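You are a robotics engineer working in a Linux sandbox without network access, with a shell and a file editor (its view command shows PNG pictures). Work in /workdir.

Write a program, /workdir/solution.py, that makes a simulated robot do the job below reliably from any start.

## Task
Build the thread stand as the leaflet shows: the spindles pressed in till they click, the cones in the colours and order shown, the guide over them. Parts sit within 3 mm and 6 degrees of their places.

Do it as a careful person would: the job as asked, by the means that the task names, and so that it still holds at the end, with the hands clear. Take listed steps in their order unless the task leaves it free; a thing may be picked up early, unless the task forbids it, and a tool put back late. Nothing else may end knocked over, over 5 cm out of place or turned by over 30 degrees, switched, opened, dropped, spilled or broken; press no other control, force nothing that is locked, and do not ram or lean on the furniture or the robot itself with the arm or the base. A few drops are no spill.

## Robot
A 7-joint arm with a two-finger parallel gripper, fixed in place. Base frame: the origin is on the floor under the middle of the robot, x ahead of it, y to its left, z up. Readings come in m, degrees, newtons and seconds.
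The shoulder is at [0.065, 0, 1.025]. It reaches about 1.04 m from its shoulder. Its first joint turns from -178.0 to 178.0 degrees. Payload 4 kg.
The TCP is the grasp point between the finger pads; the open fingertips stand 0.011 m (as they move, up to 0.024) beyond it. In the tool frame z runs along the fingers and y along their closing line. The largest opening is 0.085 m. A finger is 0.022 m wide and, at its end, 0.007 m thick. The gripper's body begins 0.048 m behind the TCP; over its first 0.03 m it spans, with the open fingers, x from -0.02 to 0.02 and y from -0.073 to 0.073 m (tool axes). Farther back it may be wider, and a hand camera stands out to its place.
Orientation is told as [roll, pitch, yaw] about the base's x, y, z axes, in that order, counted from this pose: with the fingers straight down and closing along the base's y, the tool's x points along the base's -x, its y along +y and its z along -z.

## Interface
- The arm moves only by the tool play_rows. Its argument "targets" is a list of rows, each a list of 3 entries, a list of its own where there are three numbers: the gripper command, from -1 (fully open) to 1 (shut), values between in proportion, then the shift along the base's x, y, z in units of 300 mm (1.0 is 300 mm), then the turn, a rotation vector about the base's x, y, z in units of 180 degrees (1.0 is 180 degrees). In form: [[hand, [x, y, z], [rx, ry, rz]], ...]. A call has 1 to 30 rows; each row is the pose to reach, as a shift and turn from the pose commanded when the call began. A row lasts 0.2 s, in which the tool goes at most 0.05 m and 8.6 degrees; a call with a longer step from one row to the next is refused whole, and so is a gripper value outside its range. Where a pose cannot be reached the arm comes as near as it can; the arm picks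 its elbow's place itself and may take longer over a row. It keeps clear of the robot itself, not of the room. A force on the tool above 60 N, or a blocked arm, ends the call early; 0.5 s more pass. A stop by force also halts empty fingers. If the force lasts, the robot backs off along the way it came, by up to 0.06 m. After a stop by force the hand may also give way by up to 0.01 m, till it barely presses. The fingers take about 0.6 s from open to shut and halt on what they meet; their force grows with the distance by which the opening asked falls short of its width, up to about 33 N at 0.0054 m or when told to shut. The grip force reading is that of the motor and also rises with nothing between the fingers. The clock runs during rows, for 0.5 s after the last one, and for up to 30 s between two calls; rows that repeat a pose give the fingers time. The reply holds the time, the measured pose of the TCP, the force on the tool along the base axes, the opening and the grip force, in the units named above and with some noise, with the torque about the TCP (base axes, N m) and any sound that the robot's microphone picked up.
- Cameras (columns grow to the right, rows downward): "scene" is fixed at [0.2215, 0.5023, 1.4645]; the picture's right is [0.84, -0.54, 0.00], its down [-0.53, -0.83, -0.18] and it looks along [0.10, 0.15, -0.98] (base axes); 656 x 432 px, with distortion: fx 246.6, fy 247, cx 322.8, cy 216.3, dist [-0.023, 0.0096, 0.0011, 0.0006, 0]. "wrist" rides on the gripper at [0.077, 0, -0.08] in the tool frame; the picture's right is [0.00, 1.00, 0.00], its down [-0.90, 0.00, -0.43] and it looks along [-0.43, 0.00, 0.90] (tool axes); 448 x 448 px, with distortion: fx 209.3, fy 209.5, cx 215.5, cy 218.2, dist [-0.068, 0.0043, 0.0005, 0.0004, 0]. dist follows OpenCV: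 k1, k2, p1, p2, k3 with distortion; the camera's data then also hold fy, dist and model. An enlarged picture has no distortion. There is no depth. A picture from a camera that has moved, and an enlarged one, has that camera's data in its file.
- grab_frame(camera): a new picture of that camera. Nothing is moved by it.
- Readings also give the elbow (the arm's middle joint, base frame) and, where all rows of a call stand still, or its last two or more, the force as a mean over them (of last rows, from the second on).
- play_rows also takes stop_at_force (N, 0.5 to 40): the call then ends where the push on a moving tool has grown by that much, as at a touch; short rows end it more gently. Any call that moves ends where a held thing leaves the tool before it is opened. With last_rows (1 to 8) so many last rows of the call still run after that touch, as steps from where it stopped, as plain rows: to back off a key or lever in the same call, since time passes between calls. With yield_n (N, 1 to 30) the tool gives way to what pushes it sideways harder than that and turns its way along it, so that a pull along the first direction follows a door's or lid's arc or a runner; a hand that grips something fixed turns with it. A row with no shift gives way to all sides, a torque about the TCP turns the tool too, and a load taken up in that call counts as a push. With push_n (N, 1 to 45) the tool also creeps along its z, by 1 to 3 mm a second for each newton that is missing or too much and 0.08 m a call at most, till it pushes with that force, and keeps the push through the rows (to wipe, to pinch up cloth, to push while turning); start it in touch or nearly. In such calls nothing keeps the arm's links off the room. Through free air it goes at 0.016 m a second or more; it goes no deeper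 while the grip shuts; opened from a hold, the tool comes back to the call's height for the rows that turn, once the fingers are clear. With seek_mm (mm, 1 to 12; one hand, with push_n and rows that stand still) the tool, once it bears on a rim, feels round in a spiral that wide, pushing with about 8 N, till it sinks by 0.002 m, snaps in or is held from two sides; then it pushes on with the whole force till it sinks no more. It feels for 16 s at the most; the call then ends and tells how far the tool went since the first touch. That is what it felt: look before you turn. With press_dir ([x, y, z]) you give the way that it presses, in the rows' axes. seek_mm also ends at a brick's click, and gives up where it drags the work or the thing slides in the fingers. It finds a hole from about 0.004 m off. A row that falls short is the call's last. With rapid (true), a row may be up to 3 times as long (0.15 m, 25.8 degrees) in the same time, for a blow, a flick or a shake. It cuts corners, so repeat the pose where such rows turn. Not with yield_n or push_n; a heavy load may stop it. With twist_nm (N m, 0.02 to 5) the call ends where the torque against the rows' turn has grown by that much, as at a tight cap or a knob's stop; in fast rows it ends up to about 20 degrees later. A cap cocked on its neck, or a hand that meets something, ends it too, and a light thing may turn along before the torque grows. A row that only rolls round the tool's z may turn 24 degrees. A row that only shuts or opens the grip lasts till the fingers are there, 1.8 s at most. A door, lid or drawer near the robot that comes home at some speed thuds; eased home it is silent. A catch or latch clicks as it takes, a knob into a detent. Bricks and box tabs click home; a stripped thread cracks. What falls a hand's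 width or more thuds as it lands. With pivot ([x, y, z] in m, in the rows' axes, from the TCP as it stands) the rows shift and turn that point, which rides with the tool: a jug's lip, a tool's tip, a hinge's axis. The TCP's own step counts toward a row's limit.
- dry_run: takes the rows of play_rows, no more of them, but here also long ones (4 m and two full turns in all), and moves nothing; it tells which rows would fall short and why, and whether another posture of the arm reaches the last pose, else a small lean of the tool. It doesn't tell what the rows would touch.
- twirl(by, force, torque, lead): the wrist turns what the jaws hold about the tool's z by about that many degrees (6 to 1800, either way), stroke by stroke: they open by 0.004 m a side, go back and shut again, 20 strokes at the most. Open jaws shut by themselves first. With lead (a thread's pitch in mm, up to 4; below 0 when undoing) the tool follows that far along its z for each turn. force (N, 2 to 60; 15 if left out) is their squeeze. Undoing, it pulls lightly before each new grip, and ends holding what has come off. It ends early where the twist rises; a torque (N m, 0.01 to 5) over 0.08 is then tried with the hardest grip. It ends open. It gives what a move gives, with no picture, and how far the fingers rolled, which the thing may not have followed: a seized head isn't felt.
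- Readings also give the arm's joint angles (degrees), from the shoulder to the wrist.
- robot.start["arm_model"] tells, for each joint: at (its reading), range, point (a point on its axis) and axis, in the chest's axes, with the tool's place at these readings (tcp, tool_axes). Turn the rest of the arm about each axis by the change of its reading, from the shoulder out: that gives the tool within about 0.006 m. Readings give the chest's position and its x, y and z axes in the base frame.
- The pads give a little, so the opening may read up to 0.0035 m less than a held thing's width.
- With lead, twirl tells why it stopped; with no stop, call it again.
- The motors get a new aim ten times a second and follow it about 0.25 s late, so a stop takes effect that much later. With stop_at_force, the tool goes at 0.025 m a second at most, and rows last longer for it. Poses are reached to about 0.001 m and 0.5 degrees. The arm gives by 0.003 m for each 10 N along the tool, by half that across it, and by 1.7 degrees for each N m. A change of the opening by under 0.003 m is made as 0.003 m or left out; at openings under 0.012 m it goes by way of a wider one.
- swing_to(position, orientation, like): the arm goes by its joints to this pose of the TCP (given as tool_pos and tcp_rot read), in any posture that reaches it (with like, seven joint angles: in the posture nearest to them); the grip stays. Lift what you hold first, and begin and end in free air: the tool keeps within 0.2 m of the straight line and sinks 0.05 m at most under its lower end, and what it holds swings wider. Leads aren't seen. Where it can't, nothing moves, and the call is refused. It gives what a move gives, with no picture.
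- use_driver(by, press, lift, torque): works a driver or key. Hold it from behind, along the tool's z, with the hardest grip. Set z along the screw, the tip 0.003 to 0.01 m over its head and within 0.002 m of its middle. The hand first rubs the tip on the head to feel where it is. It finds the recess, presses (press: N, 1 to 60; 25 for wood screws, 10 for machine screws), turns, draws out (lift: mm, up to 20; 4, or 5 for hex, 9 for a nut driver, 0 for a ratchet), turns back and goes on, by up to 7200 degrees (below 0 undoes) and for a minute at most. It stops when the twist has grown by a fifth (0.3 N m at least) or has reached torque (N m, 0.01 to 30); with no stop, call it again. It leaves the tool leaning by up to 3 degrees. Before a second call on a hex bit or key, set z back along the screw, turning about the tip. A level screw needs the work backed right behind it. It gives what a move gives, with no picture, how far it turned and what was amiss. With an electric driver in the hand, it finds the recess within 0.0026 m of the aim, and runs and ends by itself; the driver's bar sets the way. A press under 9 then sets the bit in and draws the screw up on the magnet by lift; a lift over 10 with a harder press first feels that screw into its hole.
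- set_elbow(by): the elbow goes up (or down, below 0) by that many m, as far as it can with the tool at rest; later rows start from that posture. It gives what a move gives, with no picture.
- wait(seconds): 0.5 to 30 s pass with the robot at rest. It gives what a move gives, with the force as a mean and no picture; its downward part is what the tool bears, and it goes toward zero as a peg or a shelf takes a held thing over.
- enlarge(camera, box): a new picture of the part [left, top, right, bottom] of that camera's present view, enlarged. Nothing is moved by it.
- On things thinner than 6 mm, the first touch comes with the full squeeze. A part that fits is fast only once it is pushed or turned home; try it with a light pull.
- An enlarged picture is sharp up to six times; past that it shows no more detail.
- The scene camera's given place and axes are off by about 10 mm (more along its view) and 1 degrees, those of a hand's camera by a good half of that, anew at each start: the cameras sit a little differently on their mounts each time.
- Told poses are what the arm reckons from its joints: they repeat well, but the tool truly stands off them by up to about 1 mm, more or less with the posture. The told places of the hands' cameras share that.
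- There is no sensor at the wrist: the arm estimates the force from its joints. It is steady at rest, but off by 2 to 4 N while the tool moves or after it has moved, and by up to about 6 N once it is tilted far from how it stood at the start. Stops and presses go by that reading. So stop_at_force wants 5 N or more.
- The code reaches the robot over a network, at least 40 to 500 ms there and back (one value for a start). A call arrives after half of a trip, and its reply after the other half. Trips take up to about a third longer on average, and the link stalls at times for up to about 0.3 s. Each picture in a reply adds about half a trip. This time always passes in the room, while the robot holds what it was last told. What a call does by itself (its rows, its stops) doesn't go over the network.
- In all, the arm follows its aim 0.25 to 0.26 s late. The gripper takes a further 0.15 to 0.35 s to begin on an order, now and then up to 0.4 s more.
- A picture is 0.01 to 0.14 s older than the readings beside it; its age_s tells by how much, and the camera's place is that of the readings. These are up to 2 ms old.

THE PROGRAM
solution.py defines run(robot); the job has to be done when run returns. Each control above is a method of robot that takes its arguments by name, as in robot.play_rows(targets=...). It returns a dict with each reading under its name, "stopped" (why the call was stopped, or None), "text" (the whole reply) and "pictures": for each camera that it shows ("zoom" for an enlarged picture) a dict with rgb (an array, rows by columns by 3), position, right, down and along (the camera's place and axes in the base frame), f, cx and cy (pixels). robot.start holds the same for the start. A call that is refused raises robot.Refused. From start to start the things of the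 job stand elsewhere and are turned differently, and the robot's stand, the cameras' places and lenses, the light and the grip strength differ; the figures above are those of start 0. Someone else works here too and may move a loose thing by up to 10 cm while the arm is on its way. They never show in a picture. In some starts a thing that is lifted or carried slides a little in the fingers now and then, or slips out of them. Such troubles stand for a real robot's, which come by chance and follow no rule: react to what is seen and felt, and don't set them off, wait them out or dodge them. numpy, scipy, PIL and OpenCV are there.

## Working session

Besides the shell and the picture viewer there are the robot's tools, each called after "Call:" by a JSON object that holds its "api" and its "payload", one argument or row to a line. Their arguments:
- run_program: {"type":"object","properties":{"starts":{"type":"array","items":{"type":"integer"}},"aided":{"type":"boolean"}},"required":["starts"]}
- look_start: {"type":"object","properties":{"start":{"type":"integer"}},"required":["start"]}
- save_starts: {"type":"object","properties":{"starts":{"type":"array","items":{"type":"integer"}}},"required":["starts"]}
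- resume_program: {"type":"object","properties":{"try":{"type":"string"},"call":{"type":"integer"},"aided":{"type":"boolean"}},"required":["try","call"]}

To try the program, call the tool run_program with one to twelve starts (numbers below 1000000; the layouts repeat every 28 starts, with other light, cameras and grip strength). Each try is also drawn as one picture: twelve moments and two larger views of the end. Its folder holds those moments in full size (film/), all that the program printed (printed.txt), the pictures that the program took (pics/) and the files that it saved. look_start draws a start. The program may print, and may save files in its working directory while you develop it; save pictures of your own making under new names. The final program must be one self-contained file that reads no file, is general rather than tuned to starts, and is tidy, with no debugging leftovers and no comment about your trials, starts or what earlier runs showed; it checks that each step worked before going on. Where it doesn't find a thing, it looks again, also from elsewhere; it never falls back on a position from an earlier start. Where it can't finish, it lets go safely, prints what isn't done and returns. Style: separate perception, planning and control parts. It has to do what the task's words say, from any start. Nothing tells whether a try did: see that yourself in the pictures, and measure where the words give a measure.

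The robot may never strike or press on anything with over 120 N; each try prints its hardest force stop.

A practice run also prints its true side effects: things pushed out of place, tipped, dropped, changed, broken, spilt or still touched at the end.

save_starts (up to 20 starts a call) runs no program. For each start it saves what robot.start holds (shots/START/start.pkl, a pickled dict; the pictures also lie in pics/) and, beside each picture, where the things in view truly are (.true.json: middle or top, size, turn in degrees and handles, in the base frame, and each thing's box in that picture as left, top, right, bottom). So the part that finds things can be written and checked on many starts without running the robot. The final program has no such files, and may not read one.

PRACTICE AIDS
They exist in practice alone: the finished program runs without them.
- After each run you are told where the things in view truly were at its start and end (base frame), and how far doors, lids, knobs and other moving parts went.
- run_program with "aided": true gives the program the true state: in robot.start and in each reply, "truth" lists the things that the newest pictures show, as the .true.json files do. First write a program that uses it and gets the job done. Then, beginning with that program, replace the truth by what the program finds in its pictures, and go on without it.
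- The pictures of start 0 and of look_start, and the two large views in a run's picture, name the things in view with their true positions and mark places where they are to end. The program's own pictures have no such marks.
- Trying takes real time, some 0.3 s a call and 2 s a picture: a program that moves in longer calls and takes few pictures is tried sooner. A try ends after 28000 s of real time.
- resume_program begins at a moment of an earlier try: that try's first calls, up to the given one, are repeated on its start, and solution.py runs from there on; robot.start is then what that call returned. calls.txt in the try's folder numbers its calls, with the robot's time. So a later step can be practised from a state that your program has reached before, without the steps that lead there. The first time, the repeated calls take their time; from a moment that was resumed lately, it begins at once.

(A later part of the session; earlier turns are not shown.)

Call:
{"api": "run_program", "payload": {
  "starts": [1009,1010,1015,1016,1018,1019,1022,1024,1025,1026]
}}

```text
start 1009: the program ran to its end; ended at 604 s after 330 calls; force stops 0; side effects: none; picture: runs/027_start1009/film.png
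truly, at the start (base frame, m): cone holder middle [0.424, 0.266, 0.77], turned -45.0 degrees; white thread cone middle [0.063, 0.659, 0.805], turned 47.0 degrees; cone holder middle [0.485, 0.171, 0.77], turned -8.0 degrees; red thread cone middle [0.263, 0.702, 0.805], turned -45.0 degrees; cone holder middle [0.495, 0.337, 0.77], turned -45.0 degrees; yellow thread cone middle [0.138, 0.58, 0.805], turned -69.0 degrees; cone holder middle [0.614, 0.249, 0.766], turned 111.0 degrees; blue thread cone middle [0.196, 0.635, 0.805], turned -45.0 degrees; mast middle [0.328, 0.47, 0.764], turned -131.0 degrees; thread guide middle [0.275, 0.416, 0.77], turned -45.0 degrees; spindle middle [0.543, 0.423, 0.805], turned -45.0 degrees; spindle middle [0.573, 0.393, 0.805], turned -45.0 degrees; spindle middle [0.604, 0.362, 0.805], turned -45.0 degrees; spindle middle [0.634, 0.332, 0.805], turned -45.0 degrees; thread stand job board middle [0.338, 0.48, 0.758], turned -45.0 degrees; thread stand base middle [0.393, 0.535, 0.773], turned -45.0 degrees
truly, at the end (base frame, m): cone holder middle [0.408, 0.498, 0.788], turned 15.0 degrees; white thread cone middle [0.304, 0.602, 0.827], turned 48.0 degrees; cone holder middle [0.356, 0.55, 0.788], turned -39.0 degrees; red thread cone middle [0.356, 0.551, 0.827], turned -37.0 degrees; cone holder middle [0.461, 0.446, 0.788], turned -44.0 degrees; yellow thread cone middle [0.408, 0.498, 0.827], turned -64.0 degrees; cone holder middle [0.304, 0.603, 0.788], turned 112.0 degrees; blue thread cone middle [0.461, 0.446, 0.827], turned -46.0 degrees; mast middle [0.418, 0.56, 0.888], turned 135.0 degrees; thread guide middle [0.398, 0.54, 1.001], turned -45.0 degrees; spindle middle [0.461, 0.446, 0.81], turned -45.0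 degrees; spindle middle [0.409, 0.498, 0.81], turned -45.0 degrees; spindle middle [0.356, 0.55, 0.81], turned -45.0 degrees; spindle middle [0.304, 0.603, 0.81], turned -45.0 degrees; thread stand job board middle [0.338, 0.48, 0.758], turned -45.0 degrees; thread stand base middle [0.393, 0.535, 0.773], turned -45.0 degrees
The thread stand is built.

start 1010: the program ran to its end; ended at 574 s after 344 calls; force stops 0; side effects: none; picture: runs/027_start1010/film.png
truly, at the start (base frame, m): cone holder middle [0.424, 0.337, 0.77], turned -45.0 degrees; white thread cone middle [0.11, 0.75, 0.805], turned -105.0 degrees; cone holder middle [0.486, 0.274, 0.77], turned -45.0 degrees; red thread cone middle [0.264, 0.773, 0.805], turned -45.0 degrees; cone holder middle [0.495, 0.407, 0.77], turned -45.0 degrees; yellow thread cone middle [0.146, 0.623, 0.805], turned -68.0 degrees; cone holder middle [0.572, 0.306, 0.77], turned -53.0 degrees; blue thread cone middle [0.055, 0.666, 0.805], turned 126.0 degrees; mast middle [0.328, 0.54, 0.764], turned -131.0 degrees; thread guide middle [0.275, 0.487, 0.77], turned -45.0 degrees; spindle middle [0.543, 0.494, 0.805], turned -45.0 degrees; spindle middle [0.573, 0.463, 0.805], turned -45.0 degrees; spindle middle [0.604, 0.433, 0.805], turned -45.0 degrees; spindle middle [0.634, 0.402, 0.805], turned -45.0 degrees; thread stand job board middle [0.338, 0.55, 0.758], turned -45.0 degrees; thread stand base middle [0.393, 0.605, 0.773], turned -45.0 degrees
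truly, at the end (base frame, m): cone holder middle [0.409, 0.569, 0.788], turned -92.0 degrees; white thread cone middle [0.304, 0.673, 0.827], turned -109.0 degrees; cone holder middle [0.357, 0.622, 0.788], turned -78.0 degrees; red thread cone middle [0.357, 0.621, 0.827], turned -26.0 degrees; cone holder middle [0.461, 0.517, 0.788], turned -41.0 degrees; yellow thread cone middle [0.409, 0.569, 0.827], turned -68.0 degrees; cone holder middle [0.304, 0.674, 0.788], turned -66.0 degrees; blue thread cone middle [0.461, 0.516, 0.827], turned 128.0 degrees; mast middle [0.418, 0.631, 0.888], turned 45.0 degrees; thread guide middle [0.398, 0.611, 1.001], turned -45.0 degrees; spindle middle [0.409, 0.569, 0.81], turned -29.0 degrees; spindle middle [0.357, 0.621, 0.81], turned -15.0 degrees; thread stand job board middle [0.338, 0.55, 0.758], turned -45.0 degrees; thread stand base middle [0.393, 0.606, 0.773], turned -45.0 degrees
Setback: the teal guide didn't go home
The thread stand is built.

start 1015: the program ran to its end; ended at 551 s after 322 calls; force stops 0; side effects: none; picture: runs/027_start1015/film.png
truly, at the start (base frame, m): cone holder middle [0.366, 0.27, 0.77], turned -148.0 degrees; white thread cone middle [-0.045, 0.641, 0.805], turned -134.0 degrees; cone holder middle [0.445, 0.151, 0.766], turned -150.0 degrees; red thread cone middle [0.044, 0.658, 0.805], turned 140.0 degrees; cone holder middle [0.424, 0.337, 0.77], turned -45.0 degrees; yellow thread cone middle [0.055, 0.564, 0.805], turned -45.0 degrees; cone holder middle [0.486, 0.275, 0.77], turned -45.0 degrees; blue thread cone middle [0.193, 0.79, 0.796], turned 98.0 degrees; mast middle [0.257, 0.47, 0.764], turned -131.0 degrees; thread guide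 middle [0.204, 0.416, 0.77], turned -45.0 degrees; spindle middle [0.472, 0.423, 0.805], turned -45.0 degrees; spindle middle [0.503, 0.393, 0.805], turned -45.0 degrees; spindle middle [0.533, 0.362, 0.805], turned -45.0 degrees; spindle middle [0.563, 0.332, 0.805], turned -45.0 degrees; thread stand job board middle [0.267, 0.48, 0.758], turned -45.0 degrees; thread stand base middle [0.322, 0.535, 0.773], turned -45.0 degrees
truly, at the end (base frame, m): cone holder middle [0.337, 0.499, 0.788], turned -88.0 degrees; white thread cone middle [0.233, 0.603, 0.827], turned -140.0 degrees; cone holder middle [0.285, 0.551, 0.788], turned -179.0 degrees; red thread cone middle [0.285, 0.55, 0.827], turned 136.0 degrees; cone holder middle [0.391, 0.446, 0.788], turned -47.0 degrees; yellow thread cone middle [0.338, 0.497, 0.827], turned -45.0 degrees; cone holder middle [0.233, 0.603, 0.788], turned -31.0 degrees; blue thread cone middle [0.39, 0.445, 0.827], turned 105.0 degrees; mast middle [0.347, 0.56, 0.888], turned 45.0 degrees; thread guide middle [0.327, 0.54, 1.001], turned -45.0 degrees; spindle middle [0.39, 0.446, 0.81], turned -45.0 degrees; thread stand job board middle [0.267, 0.48, 0.758], turned -45.0 degrees; thread stand base middle [0.322, 0.535, 0.773], turned -45.0 degrees; thread stand leaflet middle [0.503, 0.608, 0.873], turned -46.0 degrees
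The thread stand is built.

start 1016: the program ran to its end; ended at 687 s after 330 calls; force stops 0; side effects: none; picture: runs/027_start1016/film.png
truly, at the start (base frame, m): cone holder middle [0.269, 0.362, 0.77], turned 98.0 degrees; white thread cone middle [-0.077, 0.685, 0.805], turned -119.0 degrees; cone holder middle [0.381, 0.241, 0.768], turned -105.0 degrees; red thread cone middle [0.122, 0.773, 0.805], turned -45.0 degrees; cone holder middle [0.406, 0.357, 0.77], turned -148.0 degrees; yellow thread cone middle [0.008, 0.642, 0.805], turned 159.0 degrees; cone holder middle [0.504, 0.478, 0.765], turned -115.0 degrees; blue thread cone middle [0.055, 0.706, 0.805], turned -45.0 degrees; mast middle [0.186, 0.54, 0.764], turned -131.0 degrees; thread guide middle [0.133, 0.487, 0.77], turned -45.0 degrees; spindle middle [0.401, 0.494, 0.805], turned -45.0 degrees; spindle middle [0.432, 0.463, 0.805], turned -45.0 degrees; spindle middle [0.462, 0.433, 0.805], turned -45.0 degrees; spindle middle [0.493, 0.403, 0.805], turned -45.0 degrees; thread stand job board middle [0.196, 0.55, 0.758], turned -45.0 degrees; thread stand base middle [0.251, 0.605, 0.773], turned -45.0 degrees
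truly, at the end (base frame, m): cone holder middle [0.163, 0.673, 0.788], turned 124.0 degrees; white thread cone middle [0.162, 0.673, 0.827], turned -116.0 degrees; cone holder middle [0.268, 0.569, 0.788], turned -148.0 degrees; red thread cone middle [0.215, 0.621, 0.827], turned -24.0 degrees; cone holder middle [0.215, 0.622, 0.788], turned -98.0 degrees; yellow thread cone middle [0.267, 0.568, 0.827], turned 154.0 degrees; cone holder middle [0.32, 0.516, 0.788], turned -107.0 degrees; blue thread cone middle [0.319, 0.516, 0.827], turned -47.0 degrees; mast middle [0.277, 0.63, 0.888], turned 45.0 degrees; thread guide middle [0.256, 0.611, 1.001], turned -45.0 degrees; spindle middle [0.319, 0.516, 0.81], turned -45.0 degrees; spindle middle [0.267, 0.569, 0.81], turned -45.0 degrees; spindle middle [0.215, 0.621, 0.81], turned -45.0 degrees; spindle middle [0.162, 0.673, 0.81], turned -45.0 degrees; thread stand job board middle [0.196, 0.55, 0.758], turned -45.0 degrees; thread stand base middle [0.252, 0.605, 0.773], turned -45.0 degrees
The thread stand is built.

start 1018: the program ran to its end; ended at 687 s after 370 calls; force stops 0; side effects: none; picture: runs/027_start1018/film.png
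truly, at the start (base frame, m): cone holder middle [0.367, 0.248, 0.77], turned 177.0 degrees; white thread cone middle [-0.007, 0.59, 0.805], turned 81.0 degrees; cone holder middle [0.482, 0.12, 0.767], turned 120.0 degrees; red thread cone middle [0.222, 0.763, 0.797], turned 27.0 degrees; cone holder middle [0.493, 0.323, 0.77], turned -123.0 degrees; yellow thread cone middle [0.129, 0.521, 0.805], turned 10.0 degrees; cone holder middle [0.557, 0.262, 0.77], turned 146.0 degrees; blue thread cone middle [0.097, 0.622, 0.805], turned 73.0 degrees; mast middle [0.293, 0.434, 0.764], turned -132.0 degrees; thread guide middle [0.239, 0.381, 0.77], turned -45.0 degrees; spindle middle [0.508, 0.388, 0.805], turned -45.0 degrees; spindle middle [0.538, 0.357, 0.805], turned -45.0 degrees; spindle middle [0.568, 0.327, 0.805], turned -45.0 degrees; spindle middle [0.599, 0.297, 0.805], turned -45.0 degrees; thread stand job board middle [0.302, 0.444, 0.758], turned -45.0 degrees; thread stand base middle [0.358, 0.499, 0.773], turned -45.0 degrees
truly, at the end (base frame, m): cone holder middle [0.374, 0.463, 0.788], turned -83.0 degrees; white thread cone middle [0.268, 0.567, 0.827], turned 84.0 degrees; cone holder middle [0.321, 0.515, 0.788], turned 106.0 degrees; red thread cone middle [0.32, 0.514, 0.827], turned 66.0 degrees; cone holder middle [0.268, 0.567, 0.788], turned -126.0 degrees; yellow thread cone middle [0.373, 0.463, 0.827], turned 10.0 degrees; cone holder middle [0.426, 0.411, 0.788], turned 157.0 degrees; blue thread cone middle [0.425, 0.409, 0.827], turned 65.0 degrees; mast middle [0.383, 0.524, 0.888], turned 135.0 degrees; thread guide middle [0.363, 0.504, 1.001], turned -45.0 degrees; spindle middle [0.426, 0.41, 0.81], turned -45.0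 degrees; thread stand base middle [0.358, 0.499, 0.773], turned -45.0 degrees; thread stand job board middle [0.302, 0.444, 0.758], turned -45.0 degrees; thread stand leaflet middle [0.538, 0.579, 0.873], turned -46.0 degrees; green thread cone middle [0.136, 0.695, 0.805], turned -45.0 degrees
Setback: the part slipped out of the fingers
Setback: the fingers didn't close on the part
Setback: a part isn't where it was
Setback: the part slipped out of the fingers
The thread stand is built.

start 1019: the program ran to its end; ended at 613 s after 337 calls; force stops 0; side effects: none; picture: runs/027_start1019/film.png
truly, at the start (base frame, m): cone holder middle [0.354, 0.316, 0.77], turned -32.0 degrees; white thread cone middle [0.035, 0.711, 0.805], turned -176.0 degrees; cone holder middle [0.469, 0.177, 0.767], turned 42.0 degrees; red thread cone middle [0.228, 0.738, 0.805], turned -45.0 degrees; cone holder middle [0.459, 0.372, 0.77], turned -45.0 degrees; yellow thread cone middle [0.097, 0.617, 0.805], turned 50.0 degrees; cone holder middle [0.536, 0.304, 0.77], turned 56.0 degrees; blue thread cone middle [0.161, 0.67, 0.805], turned -45.0 degrees; mast middle [0.293, 0.505, 0.764], turned -131.0 degrees; thread guide middle [0.239, 0.452, 0.77], turned -45.0 degrees; spindle middle [0.508, 0.458, 0.805], turned -45.0 degrees; spindle middle [0.538, 0.428, 0.805], turned -45.0 degrees; spindle middle [0.568, 0.398, 0.805], turned -45.0 degrees; spindle middle [0.599, 0.367, 0.805], turned -45.0 degrees; thread stand job board middle [0.302, 0.515, 0.758], turned -45.0 degrees; green thread cone middle [0.136, 0.766, 0.805], turned -45.0 degrees
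truly, at the end (base frame, m): cone holder middle [0.374, 0.534, 0.788], turned 27.0 degrees; white thread cone middle [0.269, 0.638, 0.827], turned -176.0 degrees; cone holder middle [0.321, 0.586, 0.788], turned 12.0 degrees; red thread cone middle [0.321, 0.585, 0.827], turned -19.0 degrees; cone holder middle [0.426, 0.482, 0.788], turned -47.0 degrees; yellow thread cone middle [0.374, 0.533, 0.827], turned 47.0 degrees; cone holder middle [0.269, 0.639, 0.788], turned 71.0 degrees; blue thread cone middle [0.426, 0.481, 0.827], turned -42.0 degrees; mast middle [0.383, 0.595, 0.888], turned 135.0 degrees; thread guide middle [0.363, 0.575, 1.001], turned -45.0 degrees; spindle middle [0.426, 0.481, 0.81], turned -45.0 degrees; spindle middle [0.373, 0.533, 0.81], turned -45.0 degrees; spindle middle [0.321, 0.586, 0.81], turned -46.0 degrees; spindle middle [0.268, 0.638, 0.81], turned -45.0 degrees; thread stand job board middle [0.302, 0.515, 0.758], turned -45.0 degrees; thread stand base middle [0.358, 0.57, 0.773], turned -45.0 degrees
Setback: the seat of the white mast doesn't show clearly
The thread stand is built.

start 1022: the program ran to its end; ended at 742 s after 361 calls; force stops 0; side effects: none; picture: runs/027_start1022/film.png
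truly, at the start (base frame, m): cone holder middle [0.325, 0.238, 0.77], turned -25.0 degrees; white thread cone middle [-0.055, 0.692, 0.805], turned 4.0 degrees; cone holder middle [0.373, 0.149, 0.766], turned -16.0 degrees; red thread cone middle [0.104, 0.767, 0.805], turned 167.0 degrees; cone holder middle [0.353, 0.337, 0.77], turned -45.0 degrees; yellow thread cone middle [-0.076, 0.571, 0.805], turned -14.0 degrees; cone holder middle [0.416, 0.275, 0.77], turned -45.0 degrees; blue thread cone middle [0.015, 0.601, 0.805], turned -45.0 degrees; mast middle [0.186, 0.47, 0.764], turned -130.0 degrees; thread guide middle [0.161, 0.381, 0.768], turned -44.0 degrees; spindle middle [0.401, 0.423, 0.805], turned -45.0 degrees; spindle middle [0.432, 0.393, 0.805], turned -45.0 degrees; spindle middle [0.462, 0.362, 0.805], turned -45.0 degrees; spindle middle [0.493, 0.332, 0.805], turned -45.0 degrees; thread stand job board middle [0.196, 0.479, 0.758], turned -45.0 degrees; green thread cone middle [0.03, 0.73, 0.805], turned -45.0 degrees
truly, at the end (base frame, m): cone holder middle [0.266, 0.498, 0.788], turned -99.0 degrees; white thread cone middle [0.162, 0.602, 0.827], turned 7.0 degrees; cone holder middle [0.214, 0.55, 0.788], turned -70.0 degrees; red thread cone middle [0.214, 0.551, 0.827], turned 178.0 degrees; cone holder middle [0.163, 0.603, 0.788], turned -17.0 degrees; yellow thread cone middle [0.267, 0.497, 0.827], turned -14.0 degrees; cone holder middle [0.319, 0.446, 0.788], turned -48.0 degrees; blue thread cone middle [0.32, 0.445, 0.827], turned -38.0 degrees; mast middle [0.277, 0.56, 0.888], turned 135.0 degrees; thread guide middle [0.257, 0.54, 1.001], turned -45.0 degrees; spindle middle [0.319, 0.446, 0.81], turned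 -45.0 degrees; thread stand base middle [0.251, 0.535, 0.773], turned -45.0 degrees; thread stand job board middle [0.196, 0.48, 0.758], turned -45.0 degrees; thread stand leaflet middle [0.391, 0.649, 0.873], turned -44.0 degrees; green thread cone middle [0.03, 0.73, 0.805], turned -45.0 degrees
Setback: the part slipped out of the fingers
The thread stand is built.

start 1024: the program ran to its end; ended at 665 s after 326 calls; force stops 0; side effects: none; picture: runs/027_start1024/film.png
truly, at the start (base frame, m): cone holder middle [0.308, 0.26, 0.77], turned 19.0 degrees; white thread cone middle [-0.079, 0.609, 0.805], turned -18.0 degrees; cone holder middle [0.375, 0.16, 0.767], turned -92.0 degrees; red thread cone middle [0.122, 0.702, 0.805], turned -45.0 degrees; cone holder middle [0.353, 0.337, 0.77], turned -45.0 degrees; yellow thread cone middle [0.017, 0.558, 0.805], turned 149.0 degrees; cone holder middle [0.416, 0.275, 0.77], turned -45.0 degrees; blue thread cone middle [0.055, 0.635, 0.805], turned -45.0 degrees; mast middle [0.186, 0.47, 0.764], turned -131.0 degrees; thread guide middle [0.133, 0.416, 0.77], turned -45.0 degrees; spindle middle [0.401, 0.423, 0.805], turned -45.0 degrees; spindle middle [0.432, 0.393, 0.805], turned -45.0 degrees; spindle middle [0.462, 0.362, 0.805], turned -45.0 degrees; spindle middle [0.493, 0.332, 0.805], turned -45.0 degrees; thread stand job board middle [0.196, 0.479, 0.758], turned -45.0 degrees; thread stand base middle [0.252, 0.535, 0.773], turned -45.0 degrees
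truly, at the end (base frame, m): cone holder middle [0.267, 0.498, 0.788], turned 79.0 degrees; white thread cone middle [0.162, 0.602, 0.827], turned -18.0 degrees; cone holder middle [0.215, 0.551, 0.788], turned -135.0 degrees; red thread cone middle [0.215, 0.55, 0.827], turned -40.0 degrees; cone holder middle [0.162, 0.602, 0.788], turned -16.0 degrees; yellow thread cone middle [0.268, 0.498, 0.827], turned 152.0 degrees; cone holder middle [0.32, 0.446, 0.788], turned -43.0 degrees; blue thread cone middle [0.32, 0.445, 0.827], turned -43.0 degrees; mast middle [0.277, 0.56, 0.888], turned 135.0 degrees; thread guide middle [0.257, 0.54, 1.001], turned -45.0 degrees; spindle middle [0.319, 0.446, 0.81], turned -45.0 degrees; spindle middle [0.267, 0.498, 0.81], turned -45.0 degrees; thread stand base middle [0.252, 0.535, 0.773], turned -45.0 degrees; thread stand job board middle [0.196, 0.48, 0.758], turned -45.0 degrees; thread stand leaflet middle [0.378, 0.661, 0.873], turned -45.0 degrees; green thread cone middle [0.03, 0.73, 0.805], turned -45.0 degrees
The thread stand is built.

start 1025: the program ran to its end; ended at 654 s after 327 calls; force stops 0; side effects: none; picture: runs/027_start1025/film.png
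truly, at the start (base frame, m): cone holder middle [0.623, 0.426, 0.766], turned 155.0 degrees; white thread cone middle [0.008, 0.714, 0.805], turned -169.0 degrees; cone holder middle [0.494, 0.306, 0.77], turned -12.0 degrees; red thread cone middle [0.208, 0.769, 0.805], turned -136.0 degrees; cone holder middle [0.375, 0.373, 0.77], turned 173.0 degrees; yellow thread cone middle [0.055, 0.635, 0.805], turned -45.0 degrees; cone holder middle [0.471, 0.421, 0.77], turned 146.0 degrees; blue thread cone middle [0.126, 0.706, 0.805], turned -45.0 degrees; mast middle [0.257, 0.54, 0.764], turned -131.0 degrees; thread guide middle [0.204, 0.487, 0.77], turned -45.0 degrees; spindle middle [0.472, 0.494, 0.805], turned -45.0 degrees; spindle middle [0.503, 0.463, 0.805], turned -45.0 degrees; spindle middle [0.533, 0.433, 0.805], turned -45.0 degrees; spindle middle [0.564, 0.402, 0.805], turned -45.0 degrees; thread stand job board middle [0.267, 0.55, 0.758], turned -45.0 degrees; thread stand base middle [0.322, 0.605, 0.773], turned -45.0 degrees
truly, at the end (base frame, m): cone holder middle [0.233, 0.673, 0.788], turned 152.0 degrees; white thread cone middle [0.234, 0.673, 0.827], turned -166.0 degrees; cone holder middle [0.286, 0.622, 0.788], turned -45.0 degrees; red thread cone middle [0.285, 0.621, 0.827], turned -102.0 degrees; cone holder middle [0.338, 0.569, 0.788], turned -156.0 degrees; yellow thread cone middle [0.337, 0.569, 0.827], turned -45.0 degrees; cone holder middle [0.39, 0.517, 0.788], turned 142.0 degrees; blue thread cone middle [0.39, 0.516, 0.827], turned -47.0 degrees; mast middle [0.347, 0.63, 0.888], turned 45.0 degrees; thread guide middle [0.327, 0.611, 1.001], turned -45.0 degrees; spindle middle [0.39, 0.516, 0.81], turned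 -45.0 degrees; spindle middle [0.338, 0.569, 0.81], turned -45.0 degrees; spindle middle [0.286, 0.621, 0.81], turned -49.0 degrees; thread stand job board middle [0.267, 0.55, 0.758], turned -45.0 degrees; thread stand base middle [0.322, 0.605, 0.773], turned -45.0 degrees
The thread stand is built.

start 1026: the program ran to its end; ended at 779 s after 382 calls; force stops 0; side effects: none; picture: runs/027_start1026/film.png
truly, at the start (base frame, m): cone holder middle [0.286, 0.381, 0.77], turned 51.0 degrees; white thread cone middle [-0.043, 0.748, 0.805], turned 30.0 degrees; cone holder middle [0.374, 0.294, 0.77], turned -138.0 degrees; red thread cone middle [0.157, 0.808, 0.805], turned -45.0 degrees; cone holder middle [0.411, 0.476, 0.77], turned -140.0 degrees; yellow thread cone middle [0.02, 0.67, 0.805], turned -45.0 degrees; cone holder middle [0.454, 0.368, 0.77], turned 71.0 degrees; blue thread cone middle [0.102, 0.74, 0.805], turned 133.0 degrees; mast middle [0.222, 0.576, 0.764], turned -131.0 degrees; thread guide middle [0.167, 0.554, 0.757], turned -45.0 degrees; spindle middle [0.437, 0.529, 0.805], turned -45.0 degrees; spindle middle [0.467, 0.499, 0.805], turned -45.0 degrees; spindle middle [0.498, 0.468, 0.805], turned -45.0 degrees; spindle middle [0.528, 0.438, 0.805], turned -45.0 degrees
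truly, at the end (base frame, m): cone holder middle [0.303, 0.604, 0.788], turned 95.0 degrees; white thread cone middle [0.197, 0.708, 0.827], turned 29.0 degrees; cone holder middle [0.197, 0.709, 0.788], turned -109.0 degrees; red thread cone middle [0.25, 0.656, 0.827], turned -8.0 degrees; cone holder middle [0.355, 0.552, 0.788], turned -140.0 degrees; yellow thread cone middle [0.302, 0.603, 0.827], turned -45.0 degrees; cone holder middle [0.251, 0.657, 0.788], turned 26.0 degrees; blue thread cone middle [0.355, 0.551, 0.827], turned 136.0 degrees; mast middle [0.312, 0.666, 0.888], turned 135.0 degrees; thread guide middle [0.292, 0.645, 1.001], turned -45.0 degrees; spindle middle [0.355, 0.552, 0.81], turned -45.0 degrees; spindle middle [0.302, 0.604, 0.81], turned -45.0 degrees; spindle middle [0.25, 0.656, 0.81], turned -45.0 degrees; thread stand job board middle [0.232, 0.586, 0.758], turned -45.0 degrees; thread stand base middle [0.287, 0.641, 0.773], turned -45.0 degrees
The thread stand is built.
```

View /workdir/runs/027_start1018/film.png

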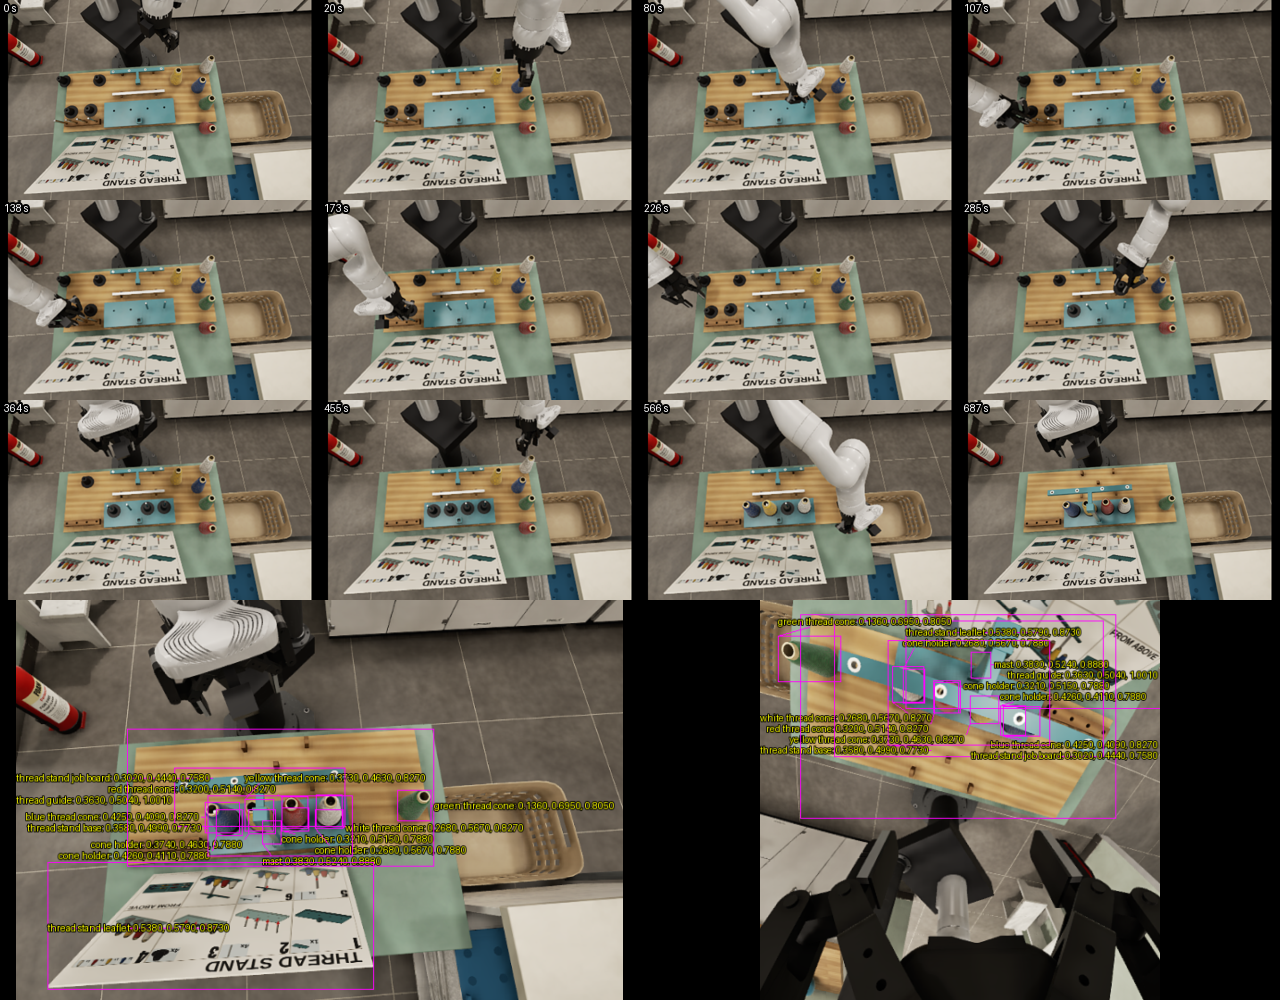

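```bash
cd /workdir; ls runs/027_start1010 | head; cat endstate.py; tail -42 runs/027_start1010/calls.txt | cut -c1-220
```

```text
calls.txt
film
film.png
pics
printed.txt
solution.py
from lg import *
def last_truth(L):
    for n,k,o,t in L[::-1]:
        T=o.get('truth',[])
        if sum('cone' in t['name'] for t in T)>=7 and any('stand base' in t['name'] for t in T): return T
for run in sys.argv[1:]:
    st,L=load(run); T=last_truth(L)
    if not T: continue
    b=true_base(T); print(run)
    for name in ('spindle','holder','thread cone','mast','guide'):
        P=sorted([(apply(inverse(b),t['centre'])/MM).round(1).tolist()+[t['tilt']] for t in T if name in t['name']])
        print('  ',name,[ [round(p[0]-min(HOLES,key=lambda h:abs(h[0]-p[0]))[0],1),round(p[1]+15,1),p[2],p[3]] if name in('spindle','holder','thread cone') else p for p in P if abs(p[0])<150])
303 507.2 s enlarge
304 513.3 s play_rows
305 516.2 s play_rows
306 516.2 s grab_frame
307 516.4 s enlarge
308 520.3 s play_rows
309 521.7 s play_rows
310 521.7 s grab_frame
311 521.9 s enlarge
312 524.7 s play_rows
313 528.7 s play_rows
314 528.8 s grab_frame
315 528.9 s enlarge
316 531.1 s play_rows
317 531.2 s enlarge
318 532.4 s play_rows
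319 532.5 s enlarge
320 532.6 s grab_frame
321 535.1 s play_rows
322 537.7 s play_rows
323 540.5 s play_rows
324 542.6 s play_rows
325 544.2 s wait
326 545.4 s play_rows
327 545.5 s grab_frame
328 545.6 s enlarge
329 547.9 s play_rows
330 547.9 s enlarge
331 549.1 s play_rows
332 549.2 s enlarge
333 549.3 s grab_frame
334 551.8 s play_rows
335 554.9 s play_rows
336 557.3 s play_rows
337 557.4 s grab_frame
338 557.5 s enlarge
339 560.8 s play_rows
340 560.8 s enlarge
341 565.2 s play_rows
342 565.2 s enlarge
343 570.3 s play_rows
344 574.3 s swing_to
```

```bash
cd /workdir && ls runs/027_start1010/pics | tail -32 | grep png | tr '\n' ' '; ./py - <<'E'
import glob,cv2,numpy as np
fs=sorted(glob.glob('/workdir/runs/027_start1010/pics/*.png'))[-14:-2]
ims=[cv2.resize(cv2.imread(f),(330,330)) for f in fs]
for im,f in zip(ims,fs): cv2.putText(im,f.split('/')[-1],(4,14),0,.45,(0,255,255),1)
cv2.imwrite('/workdir/tmp/z2.png',np.vstack([np.hstack(ims[i:i+4]) for i in (0,4,8)]))
E
```

```text
348_wrist.png 349_zoom.png 353_wrist.png 354_zoom.png 356_zoom.png 358_zoom.png 359_wrist.png 366_wrist.png 367_zoom.png 369_zoom.png 371_zoom.png 372_wrist.png 377_wrist.png 378_zoom.png 380_zoom.png 382_zoom.png 
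```

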